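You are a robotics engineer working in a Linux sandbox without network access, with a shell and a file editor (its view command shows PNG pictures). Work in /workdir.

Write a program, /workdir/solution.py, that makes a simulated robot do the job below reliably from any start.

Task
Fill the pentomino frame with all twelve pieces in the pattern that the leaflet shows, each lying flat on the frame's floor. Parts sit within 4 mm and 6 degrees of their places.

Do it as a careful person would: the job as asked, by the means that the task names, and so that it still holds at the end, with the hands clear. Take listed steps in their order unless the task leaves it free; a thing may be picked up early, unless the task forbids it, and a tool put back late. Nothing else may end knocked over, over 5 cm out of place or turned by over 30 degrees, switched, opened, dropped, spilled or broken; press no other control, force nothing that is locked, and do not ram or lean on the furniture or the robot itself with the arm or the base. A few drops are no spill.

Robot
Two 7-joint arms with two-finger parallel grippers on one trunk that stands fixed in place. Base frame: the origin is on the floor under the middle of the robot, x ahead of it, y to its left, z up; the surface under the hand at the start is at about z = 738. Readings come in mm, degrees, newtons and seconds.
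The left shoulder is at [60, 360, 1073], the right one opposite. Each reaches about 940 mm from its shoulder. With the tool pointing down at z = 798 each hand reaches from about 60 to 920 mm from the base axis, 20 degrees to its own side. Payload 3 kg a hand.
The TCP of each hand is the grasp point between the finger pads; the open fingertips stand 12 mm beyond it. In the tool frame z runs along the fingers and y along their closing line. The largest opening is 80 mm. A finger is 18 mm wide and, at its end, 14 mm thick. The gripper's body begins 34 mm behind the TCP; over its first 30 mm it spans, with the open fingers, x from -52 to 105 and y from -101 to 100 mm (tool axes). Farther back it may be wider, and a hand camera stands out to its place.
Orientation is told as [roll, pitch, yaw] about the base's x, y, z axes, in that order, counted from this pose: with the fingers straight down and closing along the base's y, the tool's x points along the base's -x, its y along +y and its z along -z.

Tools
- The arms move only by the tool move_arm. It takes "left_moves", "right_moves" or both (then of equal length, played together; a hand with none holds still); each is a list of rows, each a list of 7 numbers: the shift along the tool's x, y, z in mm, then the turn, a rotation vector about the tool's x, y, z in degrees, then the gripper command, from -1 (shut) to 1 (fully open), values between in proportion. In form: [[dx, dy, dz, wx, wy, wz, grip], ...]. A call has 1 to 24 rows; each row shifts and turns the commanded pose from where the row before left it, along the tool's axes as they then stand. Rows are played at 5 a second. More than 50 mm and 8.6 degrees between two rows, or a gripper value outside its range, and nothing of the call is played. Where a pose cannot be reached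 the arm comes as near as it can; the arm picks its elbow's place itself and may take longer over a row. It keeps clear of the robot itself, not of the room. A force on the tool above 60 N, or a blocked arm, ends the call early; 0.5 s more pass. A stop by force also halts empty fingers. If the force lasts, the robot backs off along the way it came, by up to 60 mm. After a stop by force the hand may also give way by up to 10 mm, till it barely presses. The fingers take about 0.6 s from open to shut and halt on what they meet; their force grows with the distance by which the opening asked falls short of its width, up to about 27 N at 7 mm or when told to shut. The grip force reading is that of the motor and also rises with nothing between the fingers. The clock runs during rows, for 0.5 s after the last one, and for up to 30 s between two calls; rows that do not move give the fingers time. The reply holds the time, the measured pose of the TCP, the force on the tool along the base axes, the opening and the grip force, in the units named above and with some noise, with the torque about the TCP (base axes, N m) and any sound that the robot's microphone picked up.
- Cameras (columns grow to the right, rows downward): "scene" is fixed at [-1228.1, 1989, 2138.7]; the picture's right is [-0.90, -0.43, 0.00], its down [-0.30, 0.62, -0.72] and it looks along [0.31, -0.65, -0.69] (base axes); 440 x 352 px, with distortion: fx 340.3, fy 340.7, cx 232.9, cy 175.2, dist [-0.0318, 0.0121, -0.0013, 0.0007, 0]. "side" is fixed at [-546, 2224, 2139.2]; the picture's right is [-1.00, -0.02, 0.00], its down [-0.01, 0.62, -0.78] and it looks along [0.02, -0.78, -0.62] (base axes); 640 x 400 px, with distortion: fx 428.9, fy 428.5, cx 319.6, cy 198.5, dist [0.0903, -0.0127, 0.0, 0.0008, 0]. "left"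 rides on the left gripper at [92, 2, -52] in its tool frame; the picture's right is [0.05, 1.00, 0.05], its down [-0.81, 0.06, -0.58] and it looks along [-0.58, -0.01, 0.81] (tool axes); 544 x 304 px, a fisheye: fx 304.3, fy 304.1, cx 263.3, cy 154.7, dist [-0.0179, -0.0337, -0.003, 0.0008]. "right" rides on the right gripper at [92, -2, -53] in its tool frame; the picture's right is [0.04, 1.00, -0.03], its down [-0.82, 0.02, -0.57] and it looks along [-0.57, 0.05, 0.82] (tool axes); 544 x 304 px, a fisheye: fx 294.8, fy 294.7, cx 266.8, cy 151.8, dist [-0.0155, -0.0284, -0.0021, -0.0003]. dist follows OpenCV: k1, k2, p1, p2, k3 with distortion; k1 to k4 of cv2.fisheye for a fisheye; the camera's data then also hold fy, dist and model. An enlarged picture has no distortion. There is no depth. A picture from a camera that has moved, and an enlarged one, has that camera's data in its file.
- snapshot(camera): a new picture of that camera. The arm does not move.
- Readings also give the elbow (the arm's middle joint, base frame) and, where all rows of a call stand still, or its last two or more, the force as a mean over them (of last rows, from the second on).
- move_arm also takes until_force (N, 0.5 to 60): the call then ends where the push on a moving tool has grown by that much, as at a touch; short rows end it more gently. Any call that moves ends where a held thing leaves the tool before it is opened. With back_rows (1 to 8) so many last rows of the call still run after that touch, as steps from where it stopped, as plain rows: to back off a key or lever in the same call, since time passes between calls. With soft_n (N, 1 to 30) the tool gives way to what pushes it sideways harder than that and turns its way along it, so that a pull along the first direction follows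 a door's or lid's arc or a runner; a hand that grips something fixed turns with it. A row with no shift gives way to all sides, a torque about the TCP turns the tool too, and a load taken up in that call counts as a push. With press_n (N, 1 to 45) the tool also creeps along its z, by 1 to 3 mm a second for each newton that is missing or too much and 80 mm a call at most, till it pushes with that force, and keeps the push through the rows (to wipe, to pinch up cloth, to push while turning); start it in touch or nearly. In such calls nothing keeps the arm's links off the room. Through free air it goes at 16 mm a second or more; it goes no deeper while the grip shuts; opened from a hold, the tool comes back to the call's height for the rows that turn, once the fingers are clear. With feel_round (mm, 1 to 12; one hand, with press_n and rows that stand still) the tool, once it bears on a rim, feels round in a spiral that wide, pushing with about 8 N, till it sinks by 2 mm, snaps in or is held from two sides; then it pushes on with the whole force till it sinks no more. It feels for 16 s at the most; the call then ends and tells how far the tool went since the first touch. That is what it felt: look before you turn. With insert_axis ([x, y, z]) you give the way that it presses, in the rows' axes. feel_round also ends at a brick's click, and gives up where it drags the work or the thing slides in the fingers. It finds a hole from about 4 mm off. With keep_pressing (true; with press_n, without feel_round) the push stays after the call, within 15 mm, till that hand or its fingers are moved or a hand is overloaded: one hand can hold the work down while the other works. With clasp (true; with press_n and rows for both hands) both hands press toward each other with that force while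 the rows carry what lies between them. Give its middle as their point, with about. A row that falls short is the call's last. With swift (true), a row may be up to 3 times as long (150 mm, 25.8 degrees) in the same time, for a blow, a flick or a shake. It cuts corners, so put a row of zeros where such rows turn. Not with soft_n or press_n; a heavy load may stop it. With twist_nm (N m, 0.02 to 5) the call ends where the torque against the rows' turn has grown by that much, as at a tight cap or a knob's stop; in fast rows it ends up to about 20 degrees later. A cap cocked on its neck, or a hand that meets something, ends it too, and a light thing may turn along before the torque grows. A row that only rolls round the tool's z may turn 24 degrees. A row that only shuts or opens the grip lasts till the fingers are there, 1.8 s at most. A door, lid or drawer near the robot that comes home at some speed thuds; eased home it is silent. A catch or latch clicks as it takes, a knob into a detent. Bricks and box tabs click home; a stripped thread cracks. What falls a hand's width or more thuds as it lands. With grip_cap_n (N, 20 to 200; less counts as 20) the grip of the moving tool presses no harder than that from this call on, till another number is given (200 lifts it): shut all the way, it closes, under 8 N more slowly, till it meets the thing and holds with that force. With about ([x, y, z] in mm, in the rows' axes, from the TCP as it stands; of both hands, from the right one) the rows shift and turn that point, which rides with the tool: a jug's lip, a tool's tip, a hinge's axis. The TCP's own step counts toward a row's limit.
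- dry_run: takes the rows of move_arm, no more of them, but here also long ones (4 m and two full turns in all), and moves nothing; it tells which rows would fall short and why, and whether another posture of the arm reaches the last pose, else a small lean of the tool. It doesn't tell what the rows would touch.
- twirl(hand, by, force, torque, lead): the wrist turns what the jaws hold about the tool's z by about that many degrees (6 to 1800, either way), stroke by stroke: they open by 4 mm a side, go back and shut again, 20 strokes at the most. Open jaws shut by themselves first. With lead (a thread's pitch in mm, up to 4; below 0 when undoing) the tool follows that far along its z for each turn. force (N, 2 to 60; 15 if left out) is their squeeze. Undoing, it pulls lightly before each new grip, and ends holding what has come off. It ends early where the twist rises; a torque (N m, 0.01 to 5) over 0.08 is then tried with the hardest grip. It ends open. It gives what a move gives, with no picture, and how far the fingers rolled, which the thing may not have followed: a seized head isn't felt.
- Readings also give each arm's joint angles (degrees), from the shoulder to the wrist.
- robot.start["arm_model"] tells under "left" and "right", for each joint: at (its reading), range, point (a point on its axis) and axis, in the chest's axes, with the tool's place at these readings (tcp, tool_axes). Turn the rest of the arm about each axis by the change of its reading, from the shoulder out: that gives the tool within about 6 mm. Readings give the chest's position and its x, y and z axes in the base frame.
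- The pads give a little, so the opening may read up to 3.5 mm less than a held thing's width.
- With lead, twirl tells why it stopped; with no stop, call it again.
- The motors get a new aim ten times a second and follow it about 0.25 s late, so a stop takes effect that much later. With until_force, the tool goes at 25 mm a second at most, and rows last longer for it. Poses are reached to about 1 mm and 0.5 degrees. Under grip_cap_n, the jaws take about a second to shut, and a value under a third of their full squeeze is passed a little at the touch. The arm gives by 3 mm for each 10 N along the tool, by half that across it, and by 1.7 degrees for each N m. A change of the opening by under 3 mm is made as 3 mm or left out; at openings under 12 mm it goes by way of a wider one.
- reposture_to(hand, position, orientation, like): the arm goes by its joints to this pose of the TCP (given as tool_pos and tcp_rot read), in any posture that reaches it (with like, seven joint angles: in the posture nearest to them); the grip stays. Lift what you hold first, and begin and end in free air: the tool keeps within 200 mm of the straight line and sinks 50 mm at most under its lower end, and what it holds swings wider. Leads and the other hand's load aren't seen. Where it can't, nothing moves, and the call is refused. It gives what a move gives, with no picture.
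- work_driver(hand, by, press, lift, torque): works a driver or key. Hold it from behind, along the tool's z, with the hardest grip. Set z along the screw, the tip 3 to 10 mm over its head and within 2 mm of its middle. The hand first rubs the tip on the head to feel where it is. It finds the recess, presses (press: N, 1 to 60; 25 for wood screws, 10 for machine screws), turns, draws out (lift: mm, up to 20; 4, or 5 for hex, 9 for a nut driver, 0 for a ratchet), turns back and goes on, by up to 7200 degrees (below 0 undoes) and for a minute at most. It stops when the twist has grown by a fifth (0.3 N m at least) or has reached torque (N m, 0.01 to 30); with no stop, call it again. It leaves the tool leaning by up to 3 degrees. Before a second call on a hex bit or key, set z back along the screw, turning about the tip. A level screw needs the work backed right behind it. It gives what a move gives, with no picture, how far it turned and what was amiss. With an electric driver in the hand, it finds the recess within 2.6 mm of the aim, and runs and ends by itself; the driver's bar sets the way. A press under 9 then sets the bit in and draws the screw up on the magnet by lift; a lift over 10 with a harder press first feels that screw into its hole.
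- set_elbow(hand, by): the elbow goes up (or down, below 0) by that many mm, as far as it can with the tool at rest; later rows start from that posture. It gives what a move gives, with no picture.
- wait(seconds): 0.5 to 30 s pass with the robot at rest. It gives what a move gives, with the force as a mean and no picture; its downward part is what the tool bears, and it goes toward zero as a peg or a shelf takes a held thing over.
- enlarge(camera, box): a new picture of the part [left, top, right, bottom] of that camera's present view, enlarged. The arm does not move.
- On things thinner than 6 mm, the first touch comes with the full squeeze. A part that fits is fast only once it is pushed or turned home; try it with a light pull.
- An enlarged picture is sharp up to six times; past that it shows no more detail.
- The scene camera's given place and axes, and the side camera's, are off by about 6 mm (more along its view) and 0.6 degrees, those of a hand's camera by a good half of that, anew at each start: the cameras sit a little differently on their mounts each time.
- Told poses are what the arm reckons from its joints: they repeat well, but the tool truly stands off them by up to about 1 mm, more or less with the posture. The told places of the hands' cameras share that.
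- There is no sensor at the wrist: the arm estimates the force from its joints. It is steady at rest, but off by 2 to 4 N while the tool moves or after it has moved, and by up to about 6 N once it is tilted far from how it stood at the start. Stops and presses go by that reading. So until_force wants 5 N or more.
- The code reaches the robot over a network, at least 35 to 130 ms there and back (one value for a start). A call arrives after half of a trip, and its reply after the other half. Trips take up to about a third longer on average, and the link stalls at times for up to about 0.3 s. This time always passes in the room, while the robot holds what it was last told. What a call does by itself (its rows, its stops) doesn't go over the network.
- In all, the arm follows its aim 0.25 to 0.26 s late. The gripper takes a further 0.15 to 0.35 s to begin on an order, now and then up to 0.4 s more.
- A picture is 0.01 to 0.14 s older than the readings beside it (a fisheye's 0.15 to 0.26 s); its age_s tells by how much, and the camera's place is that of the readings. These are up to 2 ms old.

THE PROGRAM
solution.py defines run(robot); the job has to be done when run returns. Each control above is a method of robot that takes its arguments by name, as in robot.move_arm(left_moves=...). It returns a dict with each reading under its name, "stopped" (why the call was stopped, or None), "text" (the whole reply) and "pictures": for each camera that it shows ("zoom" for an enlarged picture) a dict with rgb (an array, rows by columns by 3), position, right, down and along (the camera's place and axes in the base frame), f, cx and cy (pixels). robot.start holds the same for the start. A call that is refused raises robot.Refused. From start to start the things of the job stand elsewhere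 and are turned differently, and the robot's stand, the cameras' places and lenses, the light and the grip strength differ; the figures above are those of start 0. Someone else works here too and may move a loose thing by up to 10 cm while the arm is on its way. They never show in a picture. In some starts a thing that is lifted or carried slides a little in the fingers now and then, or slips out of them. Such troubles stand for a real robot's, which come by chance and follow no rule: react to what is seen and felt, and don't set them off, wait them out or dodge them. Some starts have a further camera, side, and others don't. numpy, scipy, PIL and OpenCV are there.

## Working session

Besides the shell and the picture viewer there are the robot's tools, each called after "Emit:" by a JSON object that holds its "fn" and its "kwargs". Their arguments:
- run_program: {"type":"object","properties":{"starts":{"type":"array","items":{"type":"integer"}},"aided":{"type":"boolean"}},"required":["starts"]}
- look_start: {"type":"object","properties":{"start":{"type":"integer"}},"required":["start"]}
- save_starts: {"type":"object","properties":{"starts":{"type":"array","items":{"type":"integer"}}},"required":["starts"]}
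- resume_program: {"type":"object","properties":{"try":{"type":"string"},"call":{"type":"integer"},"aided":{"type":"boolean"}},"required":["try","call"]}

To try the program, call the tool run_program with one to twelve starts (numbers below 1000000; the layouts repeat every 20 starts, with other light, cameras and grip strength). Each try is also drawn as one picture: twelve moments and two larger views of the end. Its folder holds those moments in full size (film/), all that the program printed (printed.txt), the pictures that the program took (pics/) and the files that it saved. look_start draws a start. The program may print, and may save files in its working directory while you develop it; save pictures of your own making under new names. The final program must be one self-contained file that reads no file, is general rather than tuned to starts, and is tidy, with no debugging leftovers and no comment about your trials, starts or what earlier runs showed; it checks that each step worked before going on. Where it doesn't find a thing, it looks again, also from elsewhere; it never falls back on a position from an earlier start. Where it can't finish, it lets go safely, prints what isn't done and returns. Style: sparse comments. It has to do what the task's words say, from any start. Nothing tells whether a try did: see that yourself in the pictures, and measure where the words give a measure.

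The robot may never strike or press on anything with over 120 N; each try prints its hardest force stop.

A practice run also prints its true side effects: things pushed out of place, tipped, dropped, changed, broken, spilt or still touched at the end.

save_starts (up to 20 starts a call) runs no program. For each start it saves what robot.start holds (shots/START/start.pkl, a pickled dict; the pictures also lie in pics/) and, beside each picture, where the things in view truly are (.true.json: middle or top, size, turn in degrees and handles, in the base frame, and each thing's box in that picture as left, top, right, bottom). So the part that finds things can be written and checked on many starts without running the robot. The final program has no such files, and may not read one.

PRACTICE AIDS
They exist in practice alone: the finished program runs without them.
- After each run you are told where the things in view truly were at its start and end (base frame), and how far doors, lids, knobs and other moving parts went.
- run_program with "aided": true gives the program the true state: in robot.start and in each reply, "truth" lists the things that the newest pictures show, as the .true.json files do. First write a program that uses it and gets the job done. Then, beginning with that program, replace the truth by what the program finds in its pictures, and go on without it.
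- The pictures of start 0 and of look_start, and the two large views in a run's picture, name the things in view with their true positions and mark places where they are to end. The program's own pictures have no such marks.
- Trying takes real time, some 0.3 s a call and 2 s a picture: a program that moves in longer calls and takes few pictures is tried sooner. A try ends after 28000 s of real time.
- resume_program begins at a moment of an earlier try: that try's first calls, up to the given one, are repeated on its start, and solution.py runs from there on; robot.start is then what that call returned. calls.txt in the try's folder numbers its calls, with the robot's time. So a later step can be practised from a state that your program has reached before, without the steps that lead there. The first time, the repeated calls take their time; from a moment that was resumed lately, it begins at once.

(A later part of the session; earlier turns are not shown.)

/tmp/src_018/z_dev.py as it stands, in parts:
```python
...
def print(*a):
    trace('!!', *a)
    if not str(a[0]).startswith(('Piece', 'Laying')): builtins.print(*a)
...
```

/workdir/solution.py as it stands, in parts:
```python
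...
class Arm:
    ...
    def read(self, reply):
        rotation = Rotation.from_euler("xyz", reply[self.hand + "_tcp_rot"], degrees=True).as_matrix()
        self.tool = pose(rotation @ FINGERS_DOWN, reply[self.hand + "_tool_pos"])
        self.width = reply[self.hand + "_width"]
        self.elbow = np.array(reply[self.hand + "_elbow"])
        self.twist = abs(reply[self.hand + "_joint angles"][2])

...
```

Emit:
{"fn": "run_program", "kwargs": {"starts": [8000,8001,8002,8003,8004,8005,8006,8007,8008,8009]}}

```text
start 8000: the program ran to its end; ended at 671 s after 482 calls; force stops 0; side effects: none; picture: runs/018_start8000/film.png
truly, at the start (base frame, mm): blue pentomino middle [711.0, 38.0, 761.0], turned -130.0 degrees; yellow pentomino middle [754.0, -307.0, 761.0], turned 47.0 degrees; green pentomino middle [570.0, -213.0, 761.0], turned -164.0 degrees; red pentomino middle [580.0, -363.0, 758.0], turned 27.0 degrees; cream pentomino middle [556.0, 451.0, 761.0], turned -30.0 degrees; purple pentomino middle [688.0, -126.0, 761.0], turned 52.0 degrees; black pentomino middle [752.0, 171.0, 761.0], turned -128.0 degrees; pink pentomino middle [793.0, -107.0, 761.0], turned 95.0 degrees; orange pentomino middle [472.0, 310.0, 761.0], turned -104.0 degrees; teal pentomino middle [670.0, 221.0, 761.0], turned 87.0 degrees; brown pentomino middle [786.0, 247.0, 761.0], turned 121.0 degrees; beige pentomino middle [542.0, 332.0, 761.0], turned -33.0 degrees; pentomino frame middle [591.0, 54.0, 762.0], turned -84.0 degrees; pentomino board middle [662.0, 62.0, 749.0], turned -84.0 degrees; pentomino leaflet middle [943.0, 90.0, 871.0], turned -84.0 degrees; orange t-shirt middle [579.0, 594.0, 786.0], its own corners (two of the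 hem, then the upper outer ends) [[522.0, 565.0, 744.0], [572.0, 607.0, 743.0], [680.0, 596.0, 743.0], [611.0, 542.0, 743.0]], the middle of its top edge [617.0, 586.0, 798.0], 15% lying open
truly, at the end (base frame, mm): blue pentomino middle [554.0, 129.0, 773.0], turned -84.0 degrees; yellow pentomino middle [558.0, 101.0, 773.0], turned 6.0 degrees; green pentomino middle [562.0, 63.0, 773.0], turned -85.0 degrees; red pentomino middle [566.0, 25.0, 773.0], turned -84.0 degrees; cream pentomino middle [559.0, -5.0, 773.0], turned -85.0 degrees; purple pentomino middle [587.0, 7.0, 773.0], turned -85.0 degrees; black pentomino middle [610.0, -31.0, 773.0], turned -84.0 degrees; pink pentomino middle [598.0, 85.0, 773.0], turned -84.0 degrees; orange pentomino middle [605.0, 114.0, 773.0], turned -84.0 degrees; teal pentomino middle [621.0, 49.0, 773.0], turned -84.0 degrees; brown pentomino middle [624.0, 116.0, 773.0], turned -84.0 degrees; beige pentomino middle [634.0, 12.0, 773.0], turned -85.0 degrees
All twelve pieces are in place.

start 8001: the program ran to its end; ended at 586 s after 423 calls; force stops 1, the hardest at 60 N; side effects: none; picture: runs/018_start8001/film.png
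truly, at the start (base frame, mm): blue pentomino middle [747.0, -341.0, 767.0], turned -27.0 degrees; yellow pentomino middle [639.0, 99.0, 767.0], turned -161.0 degrees; green pentomino middle [757.0, 107.0, 767.0], turned -43.0 degrees; red pentomino middle [568.0, -307.0, 767.0], turned -127.0 degrees; cream pentomino middle [653.0, -446.0, 767.0], turned 6.0 degrees; purple pentomino middle [825.0, -117.0, 767.0], turned -86.0 degrees; black pentomino middle [775.0, 0.0, 767.0], turned 2.0 degrees; pink pentomino middle [844.0, -416.0, 767.0], turned -105.0 degrees; orange pentomino middle [456.0, 147.0, 753.0], turned -112.0 degrees; teal pentomino middle [833.0, -300.0, 767.0], turned -173.0 degrees; brown pentomino middle [552.0, 92.0, 767.0], turned 91.0 degrees; beige pentomino middle [631.0, 229.0, 767.0], turned 75.0 degrees; pentomino frame middle [622.0, -125.0, 768.0], turned -82.0 degrees; pentomino board middle [693.0, -115.0, 755.0], turned -82.0 degrees
truly, at the end (base frame, mm): blue pentomino middle [584.0, -52.0, 778.0], turned -82.0 degrees; yellow pentomino middle [588.0, -80.0, 778.0], turned -82.0 degrees; green pentomino middle [593.0, -117.0, 778.0], turned -83.0 degrees; red pentomino middle [598.0, -156.0, 778.0], turned -82.0 degrees; cream pentomino middle [592.0, -187.0, 778.0], turned -83.0 degrees; purple pentomino middle [620.0, -174.0, 778.0], turned -82.0 degrees; black pentomino middle [644.0, -209.0, 778.0], turned -82.0 degrees; pink pentomino middle [629.0, -94.0, 778.0], turned -82.0 degrees; orange pentomino middle [635.0, -64.0, 778.0], turned -82.0 degrees; teal pentomino middle [652.0, -130.0, 778.0], turned -82.0 degrees; brown pentomino middle [654.0, -62.0, 778.0], turned -83.0 degrees; beige pentomino middle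 [667.0, -166.0, 778.0], turned -82.0 degrees
Piece F: stopped in row 14 (right hand): the held thing left the tool; the commanded pose is now the measured one
All twelve pieces are in place.

start 8002: the program ran to its end; ended at 697 s after 474 calls; force stops 0; side effects: none; picture: runs/018_start8002/film.png
truly, at the start (base frame, mm): blue pentomino middle [748.0, -181.0, 767.0], turned 109.0 degrees; yellow pentomino middle [792.0, -274.0, 767.0], turned 174.0 degrees; green pentomino middle [776.0, 273.0, 767.0], turned -135.0 degrees; red pentomino middle [499.0, -229.0, 754.0], turned 51.0 degrees; cream pentomino middle [607.0, -316.0, 767.0], turned -178.0 degrees; purple pentomino middle [703.0, 162.0, 767.0], turned -163.0 degrees; black pentomino middle [861.0, -41.0, 767.0], turned -168.0 degrees; pink pentomino middle [632.0, -457.0, 763.0], turned -178.0 degrees; orange pentomino middle [833.0, 126.0, 767.0], turned 68.0 degrees; teal pentomino middle [796.0, -46.0, 767.0], turned -179.0 degrees; brown pentomino middle [499.0, 42.0, 754.0], turned -148.0 degrees; beige pentomino middle [564.0, 115.0, 767.0], turned 110.0 degrees; pentomino frame middle [632.0, -40.0, 768.0], turned -97.0 degrees; pentomino board middle [703.0, -48.0, 755.0], turned -97.0 degrees
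truly, at the end (base frame, mm): blue pentomino middle [613.0, 40.0, 778.0], turned -97.0 degrees; yellow pentomino middle [610.0, 12.0, 778.0], turned -97.0 degrees; green pentomino middle [606.0, -26.0, 778.0], turned 83.0 degrees; red pentomino middle [601.0, -65.0, 778.0], turned -96.0 degrees; cream pentomino middle [589.0, -93.0, 778.0], turned -97.0 degrees; purple pentomino middle [618.0, -86.0, 778.0], turned -96.0 degrees; black pentomino middle [632.0, -126.0, 778.0], turned 84.0 degrees; pink pentomino middle [646.0, -12.0, 778.0], turned -97.0 degrees; orange pentomino middle [659.0, 15.0, 778.0], turned -97.0 degrees; teal pentomino middle [660.0, -53.0, 778.0], turned -97.0 degrees; brown pentomino middle [677.0, 12.0, 778.0], turned -97.0 degrees; beige pentomino middle [665.0, -91.0, 778.0], turned -97.0 degrees
All twelve pieces are in place.

start 8003: the program ran to its end; ended at 707 s after 512 calls; force stops 0; side effects: none; picture: runs/018_start8003/film.png
truly, at the start (base frame, mm): blue pentomino middle [765.0, -268.0, 772.0], turned -7.0 degrees; yellow pentomino middle [647.0, -379.0, 772.0], turned -122.0 degrees; green pentomino middle [504.0, -506.0, 772.0], turned 169.0 degrees; red pentomino middle [807.0, -40.0, 772.0], turned 50.0 degrees; cream pentomino middle [574.0, -530.0, 772.0], turned 130.0 degrees; purple pentomino middle [789.0, -355.0, 772.0], turned -98.0 degrees; black pentomino middle [773.0, -129.0, 772.0], turned 77.0 degrees; pink pentomino middle [670.0, 39.0, 772.0], turned 141.0 degrees; orange pentomino middle [670.0, 206.0, 772.0], turned -75.0 degrees; teal pentomino middle [748.0, -527.0, 772.0], turned 179.0 degrees; brown pentomino middle [490.0, -67.0, 758.0], turned -146.0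 degrees; beige pentomino middle [810.0, 102.0, 772.0], turned -89.0 degrees; orange t-shirt middle [732.0, 373.0, 797.0], its own corners (two of the hem, then the upper outer ends) [[669.0, 355.0, 754.0], [728.0, 384.0, 753.0], [829.0, 349.0, 753.0], [749.0, 312.0, 753.0]], the middle of its top edge [764.0, 359.0, 809.0], 15% lying open; t-shirt box middle [740.0, 376.0, 779.0], turned 172.0 degrees; pentomino frame middle [616.0, -157.0, 773.0], turned -98.0 degrees; pentomino board middle [689.0, -167.0, 759.0], turned -98.0 degrees
truly, at the end (base frame, mm): blue pentomino middle [597.0, -74.0, 783.0], turned -98.0 degrees; yellow pentomino middle [593.0, -103.0, 783.0], turned -98.0 degrees; green pentomino middle [588.0, -141.0, 783.0], turned -98.0 degrees; red pentomino middle [583.0, -180.0, 783.0], turned -98.0 degrees; cream pentomino middle [569.0, -209.0, 783.0], turned -97.0 degrees; purple pentomino middle [600.0, -203.0, 783.0], turned -97.0 degrees; black pentomino middle [614.0, -246.0, 783.0], turned -98.0 degrees; pink pentomino middle [630.0, -128.0, 783.0], turned -98.0 degrees; orange pentomino middle [644.0, -100.0, 783.0], turned -98.0 degrees; teal pentomino middle [644.0, -170.0, 783.0], turned -98.0 degrees; brown pentomino middle [663.0, -103.0, 783.0], turned -98.0 degrees; beige pentomino middle [649.0, -210.0, 783.0], turned -98.0 degrees
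Piece U: stopped in row 10 (right hand): the held thing left the tool; the commanded pose is now the measured one
Piece X: stopped in row 10 (right hand): the held thing left the tool; the commanded pose is now the measured one
Piece T: it is not under the fingers
All twelve pieces are in place.

start 8004: the program ran to its end; ended at 819 s after 547 calls; force stops 0; side effects: none; picture: runs/018_start8004/film.png
truly, at the start (base frame, mm): blue pentomino middle [561.0, 204.0, 745.0], turned -83.0 degrees; yellow pentomino middle [668.0, -372.0, 758.0], turned 162.0 degrees; green pentomino middle [857.0, -35.0, 758.0], turned 37.0 degrees; red pentomino middle [602.0, -439.0, 758.0], turned 164.0 degrees; cream pentomino middle [498.0, -459.0, 754.0], turned 13.0 degrees; purple pentomino middle [750.0, -464.0, 758.0], turned 23.0 degrees; black pentomino middle [781.0, -142.0, 758.0], turned 65.0 degrees; pink pentomino middle [792.0, -394.0, 758.0], turned -132.0 degrees; orange pentomino middle [803.0, 188.0, 758.0], turned 154.0 degrees; teal pentomino middle [781.0, 23.0, 758.0], turned -162.0 degrees; brown pentomino middle [555.0, 66.0, 751.0], turned -136.0 degrees; beige pentomino middle [811.0, -302.0, 758.0], turned -51.0 degrees; pentomino frame middle [644.0, -152.0, 759.0], turned -97.0 degrees; pentomino board middle [714.0, -160.0, 747.0], turned -97.0 degrees
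truly, at the end (base frame, mm): blue pentomino middle [626.0, -73.0, 770.0], turned -97.0 degrees; yellow pentomino middle [623.0, -100.0, 770.0], turned 173.0 degrees; green pentomino middle [619.0, -138.0, 770.0], turned 82.0 degrees; red pentomino middle [614.0, -175.0, 770.0], turned -97.0 degrees; cream pentomino middle [601.0, -203.0, 770.0], turned -97.0 degrees; purple pentomino middle [630.0, -197.0, 770.0], turned -97.0 degrees; black pentomino middle [644.0, -237.0, 770.0], turned -97.0 degrees; pink pentomino middle [659.0, -124.0, 770.0], turned -97.0 degrees; orange pentomino middle [672.0, -97.0, 770.0], turned -97.0 degrees; teal pentomino middle [672.0, -165.0, 770.0], turned -97.0 degrees; brown pentomino middle [690.0, -100.0, 770.0], turned -97.0 degrees; beige pentomino middle [677.0, -203.0, 770.0], turned -97.0 degrees
Piece U: stopped in row 8 (left hand): the held thing left the tool; the commanded pose is now the measured one
Piece T: it is not under the fingers
Piece Z: stopped in row 11 (left hand): the held thing left the tool; the commanded pose is now the measured one
All twelve pieces are in place.

start 8005: the program ran to its end; ended at 658 s after 473 calls; force stops 0; side effects: none; picture: runs/018_start8005/film.png
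truly, at the start (base frame, mm): blue pentomino middle [516.0, 70.0, 754.0], turned -114.0 degrees; yellow pentomino middle [766.0, -243.0, 760.0], turned 118.0 degrees; green pentomino middle [822.0, 160.0, 760.0], turned 49.0 degrees; red pentomino middle [565.0, -202.0, 760.0], turned 120.0 degrees; cream pentomino middle [482.0, -300.0, 755.0], turned -33.0 degrees; purple pentomino middle [730.0, 159.0, 760.0], turned 97.0 degrees; black pentomino middle [775.0, 17.0, 760.0], turned -83.0 degrees; pink pentomino middle [719.0, -386.0, 760.0], turned 175.0 degrees; orange pentomino middle [578.0, 390.0, 760.0], turned 167.0 degrees; teal pentomino middle [657.0, -188.0, 760.0], turned 65.0 degrees; brown pentomino middle [603.0, 212.0, 760.0], turned -40.0 degrees; beige pentomino middle [751.0, -127.0, 760.0], turned -134.0 degrees; pentomino frame middle [628.0, -1.0, 761.0], turned -96.0 degrees; pentomino board middle [699.0, -9.0, 749.0], turned -96.0 degrees
truly, at the end (base frame, mm): blue pentomino middle [608.0, 77.0, 772.0], turned -96.0 degrees; yellow pentomino middle [605.0, 49.0, 772.0], turned 174.0 degrees; green pentomino middle [601.0, 12.0, 772.0], turned 84.0 degrees; red pentomino middle [597.0, -26.0, 772.0], turned -96.0 degrees; cream pentomino middle [585.0, -54.0, 772.0], turned -96.0 degrees; purple pentomino middle [614.0, -47.0, 772.0], turned -96.0 degrees; black pentomino middle [629.0, -87.0, 772.0], turned -96.0 degrees; pink pentomino middle [641.0, 26.0, 772.0], turned -96.0 degrees; orange pentomino middle [654.0, 53.0, 772.0], turned -96.0 degrees; teal pentomino middle [656.0, -13.0, 772.0], turned -96.0 degrees; brown pentomino middle [672.0, 51.0, 772.0], turned -96.0 degrees; beige pentomino middle [662.0, -52.0,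 772.0], turned -96.0 degrees
Piece N: it caught on an edge
Piece F: it is not under the fingers
All twelve pieces are in place.

start 8006: the program ran to its end; ended at 677 s after 473 calls; force stops 0; side effects: none; picture: runs/018_start8006/film.png
truly, at the start (base frame, mm): blue pentomino middle [775.0, -210.0, 771.0], turned -106.0 degrees; yellow pentomino middle [637.0, -357.0, 771.0], turned 158.0 degrees; green pentomino middle [709.0, 63.0, 771.0], turned 107.0 degrees; red pentomino middle [462.0, -353.0, 765.0], turned -22.0 degrees; cream pentomino middle [514.0, -496.0, 771.0], turned -4.0 degrees; purple pentomino middle [767.0, -492.0, 771.0], turned 43.0 degrees; black pentomino middle [755.0, -116.0, 771.0], turned -31.0 degrees; pink pentomino middle [789.0, 14.0, 771.0], turned -8.0 degrees; orange pentomino middle [798.0, 108.0, 771.0], turned -80.0 degrees; teal pentomino middle [755.0, -368.0, 771.0], turned -14.0 degrees; brown pentomino middle [682.0, 233.0, 771.0], turned -92.0 degrees; beige pentomino middle [590.0, 234.0, 771.0], turned -23.0 degrees; pentomino frame middle [605.0, -148.0, 772.0], turned -96.0 degrees; pentomino board middle [678.0, -155.0, 759.0], turned -96.0 degrees
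truly, at the end (base frame, mm): blue pentomino middle [584.0, -66.0, 783.0], turned -96.0 degrees; yellow pentomino middle [582.0, -95.0, 783.0], turned 174.0 degrees; green pentomino middle [578.0, -133.0, 783.0], turned 84.0 degrees; red pentomino middle [574.0, -172.0, 783.0], turned -96.0 degrees; cream pentomino middle [560.0, -202.0, 783.0], turned -96.0 degrees; purple pentomino middle [591.0, -195.0, 783.0], turned -96.0 degrees; black pentomino middle [606.0, -236.0, 783.0], turned -96.0 degrees; pink pentomino middle [618.0, -118.0, 783.0], turned -96.0 degrees; orange pentomino middle [632.0, -91.0, 783.0], turned -96.0 degrees; teal pentomino middle [634.0, -159.0, 783.0], turned -96.0 degrees; brown pentomino middle [650.0, -93.0, 783.0], turned -96.0 degrees; beige pentomino middle [639.0, -199.0, 783.0], turned -96.0 degrees
Piece I: it is not under the fingers
Piece Y: it caught on an edge
All twelve pieces are in place.

start 8007: the program ran to its end; ended at 574 s after 415 calls; force stops 0; side effects: none; picture: runs/018_start8007/film.png
truly, at the start (base frame, mm): blue pentomino middle [564.0, 185.0, 766.0], turned 91.0 degrees; yellow pentomino middle [629.0, -143.0, 766.0], turned -76.0 degrees; green pentomino middle [764.0, 228.0, 766.0], turned -11.0 degrees; red pentomino middle [486.0, -279.0, 761.0], turned -43.0 degrees; cream pentomino middle [481.0, -146.0, 761.0], turned 28.0 degrees; purple pentomino middle [742.0, -230.0, 766.0], turned -37.0 degrees; black pentomino middle [790.0, 99.0, 766.0], turned 57.0 degrees; pink pentomino middle [738.0, -150.0, 766.0], turned -43.0 degrees; orange pentomino middle [721.0, 403.0, 766.0], turned 79.0 degrees; teal pentomino middle [645.0, 201.0, 766.0], turned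 154.0 degrees; brown pentomino middle [448.0, 349.0, 759.0], turned 131.0 degrees; beige pentomino middle [709.0, -13.0, 766.0], turned 102.0 degrees; pentomino frame middle [589.0, 27.0, 767.0], turned -88.0 degrees; pentomino board middle [662.0, 30.0, 754.0], turned -88.0 degrees; orange t-shirt middle [613.0, 568.0, 791.0], its own corners (two of the hem, then the upper outer ends) [[555.0, 541.0, 748.0], [608.0, 580.0, 748.0], [714.0, 562.0, 747.0], [631.0, 528.0, 747.0]], the middle of its top edge [647.0, 557.0, 805.0], 15% lying open; t-shirt box middle [622.0, 574.0, 772.0], turned -178.0 degrees
truly, at the end (base frame, mm): blue pentomino middle [557.0, 106.0, 778.0], turned -88.0 degrees; yellow pentomino middle [558.0, 77.0, 778.0], turned -88.0 degrees; green pentomino middle [560.0, 38.0, 778.0], turned -88.0 degrees; red pentomino middle [561.0, -2.0, 778.0], turned -88.0 degrees; cream pentomino middle [552.0, -33.0, 778.0], turned -88.0 degrees; purple pentomino middle [582.0, -21.0, 778.0], turned -88.0 degrees; black pentomino middle [602.0, -60.0, 778.0], turned 92.0 degrees; pink pentomino middle [598.0, 59.0, 778.0], turned -88.0 degrees; orange pentomino middle [608.0, 88.0, 778.0], turned -88.0 degrees; teal pentomino middle [619.0, 20.0, 778.0], turned -88.0 degrees; brown pentomino middle [627.0, 89.0, 778.0], turned -88.0 degrees; beige pentomino middle [630.0, -20.0, 778.0], turned -88.0 degrees
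All twelve pieces are in place.

start 8008: the program ran to its end; ended at 610 s after 426 calls; force stops 0; side effects: none; picture: runs/018_start8008/film.png
truly, at the start (base frame, mm): blue pentomino middle [519.0, 204.0, 766.0], turned -129.0 degrees; yellow pentomino middle [654.0, 73.0, 766.0], turned 87.0 degrees; green pentomino middle [610.0, -310.0, 766.0], turned 156.0 degrees; red pentomino middle [755.0, 111.0, 766.0], turned 108.0 degrees; cream pentomino middle [686.0, -470.0, 766.0], turned -37.0 degrees; purple pentomino middle [821.0, -390.0, 766.0], turned 57.0 degrees; black pentomino middle [739.0, -46.0, 766.0], turned -6.0 degrees; pink pentomino middle [683.0, -251.0, 766.0], turned -143.0 degrees; orange pentomino middle [575.0, 287.0, 766.0], turned -34.0 degrees; teal pentomino middle [750.0, -173.0, 766.0], turned -89.0 degrees; brown pentomino middle [514.0, 112.0, 766.0], turned 163.0 degrees; beige pentomino middle [816.0, -106.0, 766.0], turned 158.0 degrees; pentomino frame middle [626.0, -90.0, 767.0], turned -86.0 degrees; pentomino board middle [698.0, -85.0, 754.0], turned -86.0 degrees; orange t-shirt middle [628.0, 451.0, 792.0], its own corners (two of the hem, then the upper outer ends) [[570.0, 422.0, 748.0], [621.0, 463.0, 748.0], [729.0, 449.0, 748.0], [661.0, 399.0, 747.0]], the middle of its top edge [662.0, 441.0, 805.0], 15% lying open; t-shirt box middle [636.0, 457.0, 771.0], turned -176.0 degrees
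truly, at the end (base frame, mm): blue pentomino middle [591.0, -14.0, 778.0], turned -86.0 degrees; yellow pentomino middle [593.0, -43.0, 778.0], turned 94.0 degrees; green pentomino middle [596.0, -81.0, 778.0], turned -85.0 degrees; red pentomino middle [600.0, -120.0, 778.0], turned -86.0 degrees; cream pentomino middle [592.0, -150.0, 778.0], turned -85.0 degrees; purple pentomino middle [621.0, -138.0, 778.0], turned -86.0 degrees; black pentomino middle [643.0, -176.0, 778.0], turned -86.0 degrees; pink pentomino middle [633.0, -59.0, 778.0], turned -86.0 degrees; orange pentomino middle [642.0, -30.0, 778.0], turned -86.0 degrees; teal pentomino middle [656.0, -97.0, 778.0], turned -86.0 degrees; brown pentomino middle [661.0, -29.0, 778.0], turned -86.0 degrees; beige pentomino middle [669.0, -135.0, 778.0], turned -86.0 degrees
All twelve pieces are in place.

start 8009: the program ran to its end; ended at 890 s after 512 calls; force stops 0; side effects: none; picture: runs/018_start8009/film.png
truly, at the start (base frame, mm): blue pentomino middle [741.0, 262.0, 756.0], turned -38.0 degrees; yellow pentomino middle [648.0, -445.0, 756.0], turned -68.0 degrees; green pentomino middle [489.0, -506.0, 756.0], turned 175.0 degrees; red pentomino middle [819.0, 237.0, 756.0], turned -60.0 degrees; cream pentomino middle [742.0, 53.0, 756.0], turned 15.0 degrees; purple pentomino middle [824.0, -17.0, 756.0], turned 135.0 degrees; black pentomino middle [755.0, -122.0, 756.0], turned -4.0 degrees; pink pentomino middle [654.0, -335.0, 756.0], turned 178.0 degrees; orange pentomino middle [541.0, 65.0, 742.0], turned 60.0 degrees; teal pentomino middle [822.0, -161.0, 756.0], turned 11.0 degrees; brown pentomino middle [572.0, -296.0, 756.0], turned 51.0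 degrees; beige pentomino middle [722.0, -263.0, 756.0], turned 141.0 degrees; pentomino frame middle [629.0, -126.0, 757.0], turned -98.0 degrees; pentomino board middle [702.0, -137.0, 744.0], turned -98.0 degrees; orange t-shirt middle [750.0, 400.0, 781.0], its own corners (two of the hem, then the upper outer ends) [[688.0, 385.0, 739.0], [747.0, 414.0, 738.0], [849.0, 377.0, 738.0], [768.0, 341.0, 738.0]], the middle of its top edge [783.0, 381.0, 795.0], 15% lying open; t-shirt box middle [760.0, 406.0, 764.0], turned 172.0 degrees
truly, at the end (base frame, mm): blue pentomino middle [612.0, -43.0, 768.0], turned -98.0 degrees; yellow pentomino middle [607.0, -72.0, 768.0], turned -98.0 degrees; green pentomino middle [602.0, -111.0, 768.0], turned -98.0 degrees; red pentomino middle [597.0, -150.0, 768.0], turned -98.0 degrees; cream pentomino middle [582.0, -178.0, 768.0], turned -99.0 degrees; purple pentomino middle [614.0, -173.0, 768.0], turned -98.0 degrees; black pentomino middle [627.0, -214.0, 768.0], turned -98.0 degrees; pink pentomino middle [643.0, -97.0, 768.0], turned -98.0 degrees; orange pentomino middle [658.0, -70.0, 768.0], turned -99.0 degrees; teal pentomino middle [658.0, -140.0, 768.0], turned -98.0 degrees; brown pentomino middle [678.0, -73.0, 768.0], turned -98.0 degrees; beige pentomino middle [662.0, -180.0, 768.0], turned -98.0 degrees
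Piece I: it is not where it was seen
Piece I: it is not where it was seen
All twelve pieces are in place.
```

```bash
cd /workdir/runs; head -5 018_start8001/calls.txt | cut -c1-300; grep -n -i "limit\|60 N" 018_start8001/calls.txt | cut -c1-400; ls 018_start8001; ls 018_start8001/pics | head -5; grep -n -B4 -A4 "^150 " 013_start3014/calls.txt | cut -c1-200; grep -c "passed its limit" */log.txt | grep -v ":0"
```

```text
1 2.1 s reposture_to
2 4.8 s move_arm
3 4.9 s enlarge
4 7.5 s reposture_to
5 11.5 s move_arm
calls.txt
film
film.png
pics
printed.txt
solution.py
000_left.json
000_left.png
000_right.json
000_right.png
000_scene.json
146-146 219.1 s move_arm
147-147 219.1 s enlarge
148-148 220.7 s move_arm
149-149 222.4 s move_arm
150:150 223.0 s move_arm
151-151 224.1 s move_arm
152-152 224.2 s enlarge
153-153 229.7 s move_arm
154-154 231.0 s set_elbow
009_start13/log.txt:2
011_start1003/log.txt:2
012_start2009/log.txt:1
013_start3014/log.txt:1
```

```bash
cd /workdir/runs && for d in 009_start13 011_start1003 012_start2009; do echo == $d; grep -B2 -A1 "passed its limit" $d/log.txt | cut -c1-170; done; python3 - <<'E'
import re
L=[l.split() for l in open('/workdir/runs/018_start8001/calls.txt')]
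t=0;out=[]
for l in L:
    out.append('%s%.1f'%({'move_arm':'m','enlarge':'E','reposture_to':'R','set_elbow':'S'}[l[3]],float(l[1])-t) if l[3]!='enlarge' else 'E'+l[0]); t=float(l[1])
print(' '.join(out))
E
```

```text
== 009_start13
415 touch -0.17
415 drag I left [-70.00 0.00 0.00] lean 15.00
416    > stops so far: 1, the hardest at 60 N | stopped in row 6 (left hand): the force on the tool passed its limit at 60 N (the readings are from after the stop); the c
417    > stops so far: 1, the hardest at 60 N
--
549 touch -0.13
549 drag I left [-77.27 20.71 0.00] lean 15.00
550    > stops so far: 2, the hardest at 60 N | stopped in row 7 (left hand): the force on the tool passed its limit at 60 N (the readings are from after the stop); the c
551    > stops so far: 2, the hardest at 60 N
== 011_start1003
51 close L left 0.65 (682 287 792) yaw 163 tilt 38
53 elbow left [322.90 258.00 1236.90] [325.90 293.10 1251.10] -46.06 [23.34 -0.19 -13.34 22.19 -10.35 -168.42]
54    > stopped in row 17 (left hand): the force on the tool passed its limit at 78 N (the readings are from after the stop); the commanded pose is now the measured one
54 !! Piece L: stopped in row 17 (left hand): the force on the tool passed its limit at 78 N (the readings are from after the stop); the commanded pose is now the measure
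55 elbow left [362.00 276.20 1163.10] [365.90 322.00 1180.10] -15.98 [0.55 -0.02 -0.46 0.10 0.00 -0.00]
== 012_start2009
27 calib right 0.97 225.00
29 calib right 0.97 222.25
31    > stopped in row 13 (right hand): the force on the tool passed its limit at 60 N (the readings are from after the stop); the commanded pose is now the measured one
31 touch -0.48
R2.1 m2.7 E3 R2.6 m4.0 E6 m2.3 E8 m5.4 E10 S1.4 m4.0 E13 m1.5 m3.6 m1.0 m1.8 R2.2 m3.4 E20 m3.4 E22 m5.6 m1.4 E25 S1.4 m4.0 E28 m2.1 m3.7 m1.0 m1.7 m1.4 E34 E35 m1.9 m0.8 R2.7 m2.8 E40 R2.6 m3.2 E43 m2.1 E45 m2.1 E47 R4.9 m4.5 E50 m2.1 E52 m1.6 m1.2 m0.8 m1.2 E57 m5.6 S1.5 m1.4 E61 E62 m1.2 m1.2 m0.8 m1.1 m1.2 E68 m1.2 m1.0 m0.7 m1.2 m1.2 m2.2 m0.9 m5.5 m1.1 E78 E79 m5.6 m2.0 E82 m1.6 E84 m1.7 m1.7 m0.7 m1.2 E89 m3.0 E91 E92 m1.3 m1.1 m1.0 m1.2 m1.2 E98 m1.2 m1.0 m1.4 m1.6 m1.9 m1.0 m5.4 m1.0 E107 E108 R3.6 m6.0 E111 m1.5 E113 m1.6 m1.7 m0.8 m1.2 E118 m3.5 E120 E121 m1.2 m1.2 m0.8 m1.0 m1.0 E127 m1.6 m1.0 m1.5 m1.2 m2.0 m0.9 m3.6 E135 E136 R3.3 m5.4 E139 m1.6 E141 m1.6 m1.7 m0.8 m1.1 E146 m3.7 E148 E149 m1.2 m1.4 m1.4 m1.4 m1.1 m0.8 m1.2 m0.9 E158 m1.2 m1.0 m1.4 m1.0 m2.1 m1.0 m3.4 E166 E167 R3.8 m5.4 m0.8 E171 m1.5 E173 m1.7 m1.8 m0.8 m1.2 E178 m3.8 m0.9 m1.4 R4.7 m2.7 E184 R2.0 m3.2 E187 m2.4 E189 m2.2 E191 m3.8 E193 E194 m3.9 E196 S1.2 m1.8 E199 m1.6 m1.7 m0.8 m1.2 E204 m1.9 E206 E207 m1.2 m1.2 m0.8 m0.7 m1.0 E213 m1.2 m1.0 m1.2 m1.2 m2.1 m1.0 m3.8 E221 E222 m3.1 E224 m1.6 E226 m1.6 m1.7 m0.7 m1.2 E231 m4.1 E233 E234 m1.3 m1.1 m0.8 m1.2 m1.2 E240 m1.3 m0.9 m1.2 m0.8 m1.9 m1.0 m3.8 E248 E249 R3.4 m4.2 E252 m1.6 E254 m1.7 m1.7 m0.8 m1.1 E259 m3.3 E261 E262 m1.3 m1.1 m1.0 m1.0 m0.9 E268 m1.6 m0.9 m1.4 m1.0 m2.0 m0.9 m3.8 E276 E277 R4.0 m4.8 E280 m1.7 R2.5 m4.2 E284 m1.8 m1.2 m0.7 m1.2 E289 m7.1 m0.8 E292 E293 m1.3 m1.2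 m0.9 m0.7 m1.0 E299 m1.7 m1.0 m1.2 m1.7 m2.0 m0.9 m3.8 E307 E308 R4.2 m4.6 E311 m1.8 E313 m1.7 m1.1 m0.8 m1.1 E318 m2.9 E320 E321 m1.3 m1.2 m0.8 m1.1 m1.2 E327 m1.5 m1.0 m1.0 m1.5 m2.1 m1.0 m1.8 E335 E336 m5.8 E338 m2.2 E340 m1.6 m1.7 m0.7 m1.2 E345 S1.4 m2.6 E348 E349 m1.3 m1.2 m0.9 m0.8 m1.0 E355 m1.3 m1.0 m1.2 m1.1 m2.0 m1.0 m5.6 m1.4 E364 E365 m5.2 E367 m5.0 E369 m1.6 m1.2 m0.8 m1.2 E374 m4.0 E376 E377 m1.3 m1.2 m1.0 m0.9 m1.0 E383 m1.5 m1.0 m1.2 m1.5 m2.0 m1.0 m1.5 E391 E392 m7.3 m0.9 E395 m1.7 E397 m1.6 m1.7 m0.8 m1.2 E402 m4.0 E404 E405 m1.3 m1.4 m1.4 m1.2 m0.9 m0.8 m1.0 E413 m1.3 m0.9 m1.7 m1.2 m2.2 m0.9 m3.6 E421 E422 R4.0
```

```bash
cd /workdir && ls && wc -l solution.py && python3 - <<'E'
s=open('solution.py').read()
import re
for m in re.finditer('\n\n\n\n',s):
    print(s[:m.start()].count('\n')+1, repr(s[m.start()-80:m.end()+80]))
E
cat build.py
```

```text
build.py
dev
pics
runs
shots
solution.py
src
start0
1998 solution.py
1114 '1, 6]]\n\n    return seat(least_squares(crowding, start + 0.01, diff_step=1e-3).x)\n\n\n\nTABLE_HEIGHT = 738.0\nROUGH_CELL = 19.3\nCLUTTER_HEIGHT = 140.0\nLEVEL = (5, 5, 0.0'
import glob,sys,re
final='final' in sys.argv
s=''.join(open(f).read() for f in sorted(glob.glob('/workdir/src/[a-y]_*.py')))
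if final: s=''.join(l for l in s.splitlines(True) if '#DEV' not in l)
else:
    s+=open('/workdir/src/z_dev.py').read()
    for a in sys.argv[1:]: s+='\n'+open(a).read()
open('/workdir/solution.py','w').write(s); compile(s,'s','exec')
```

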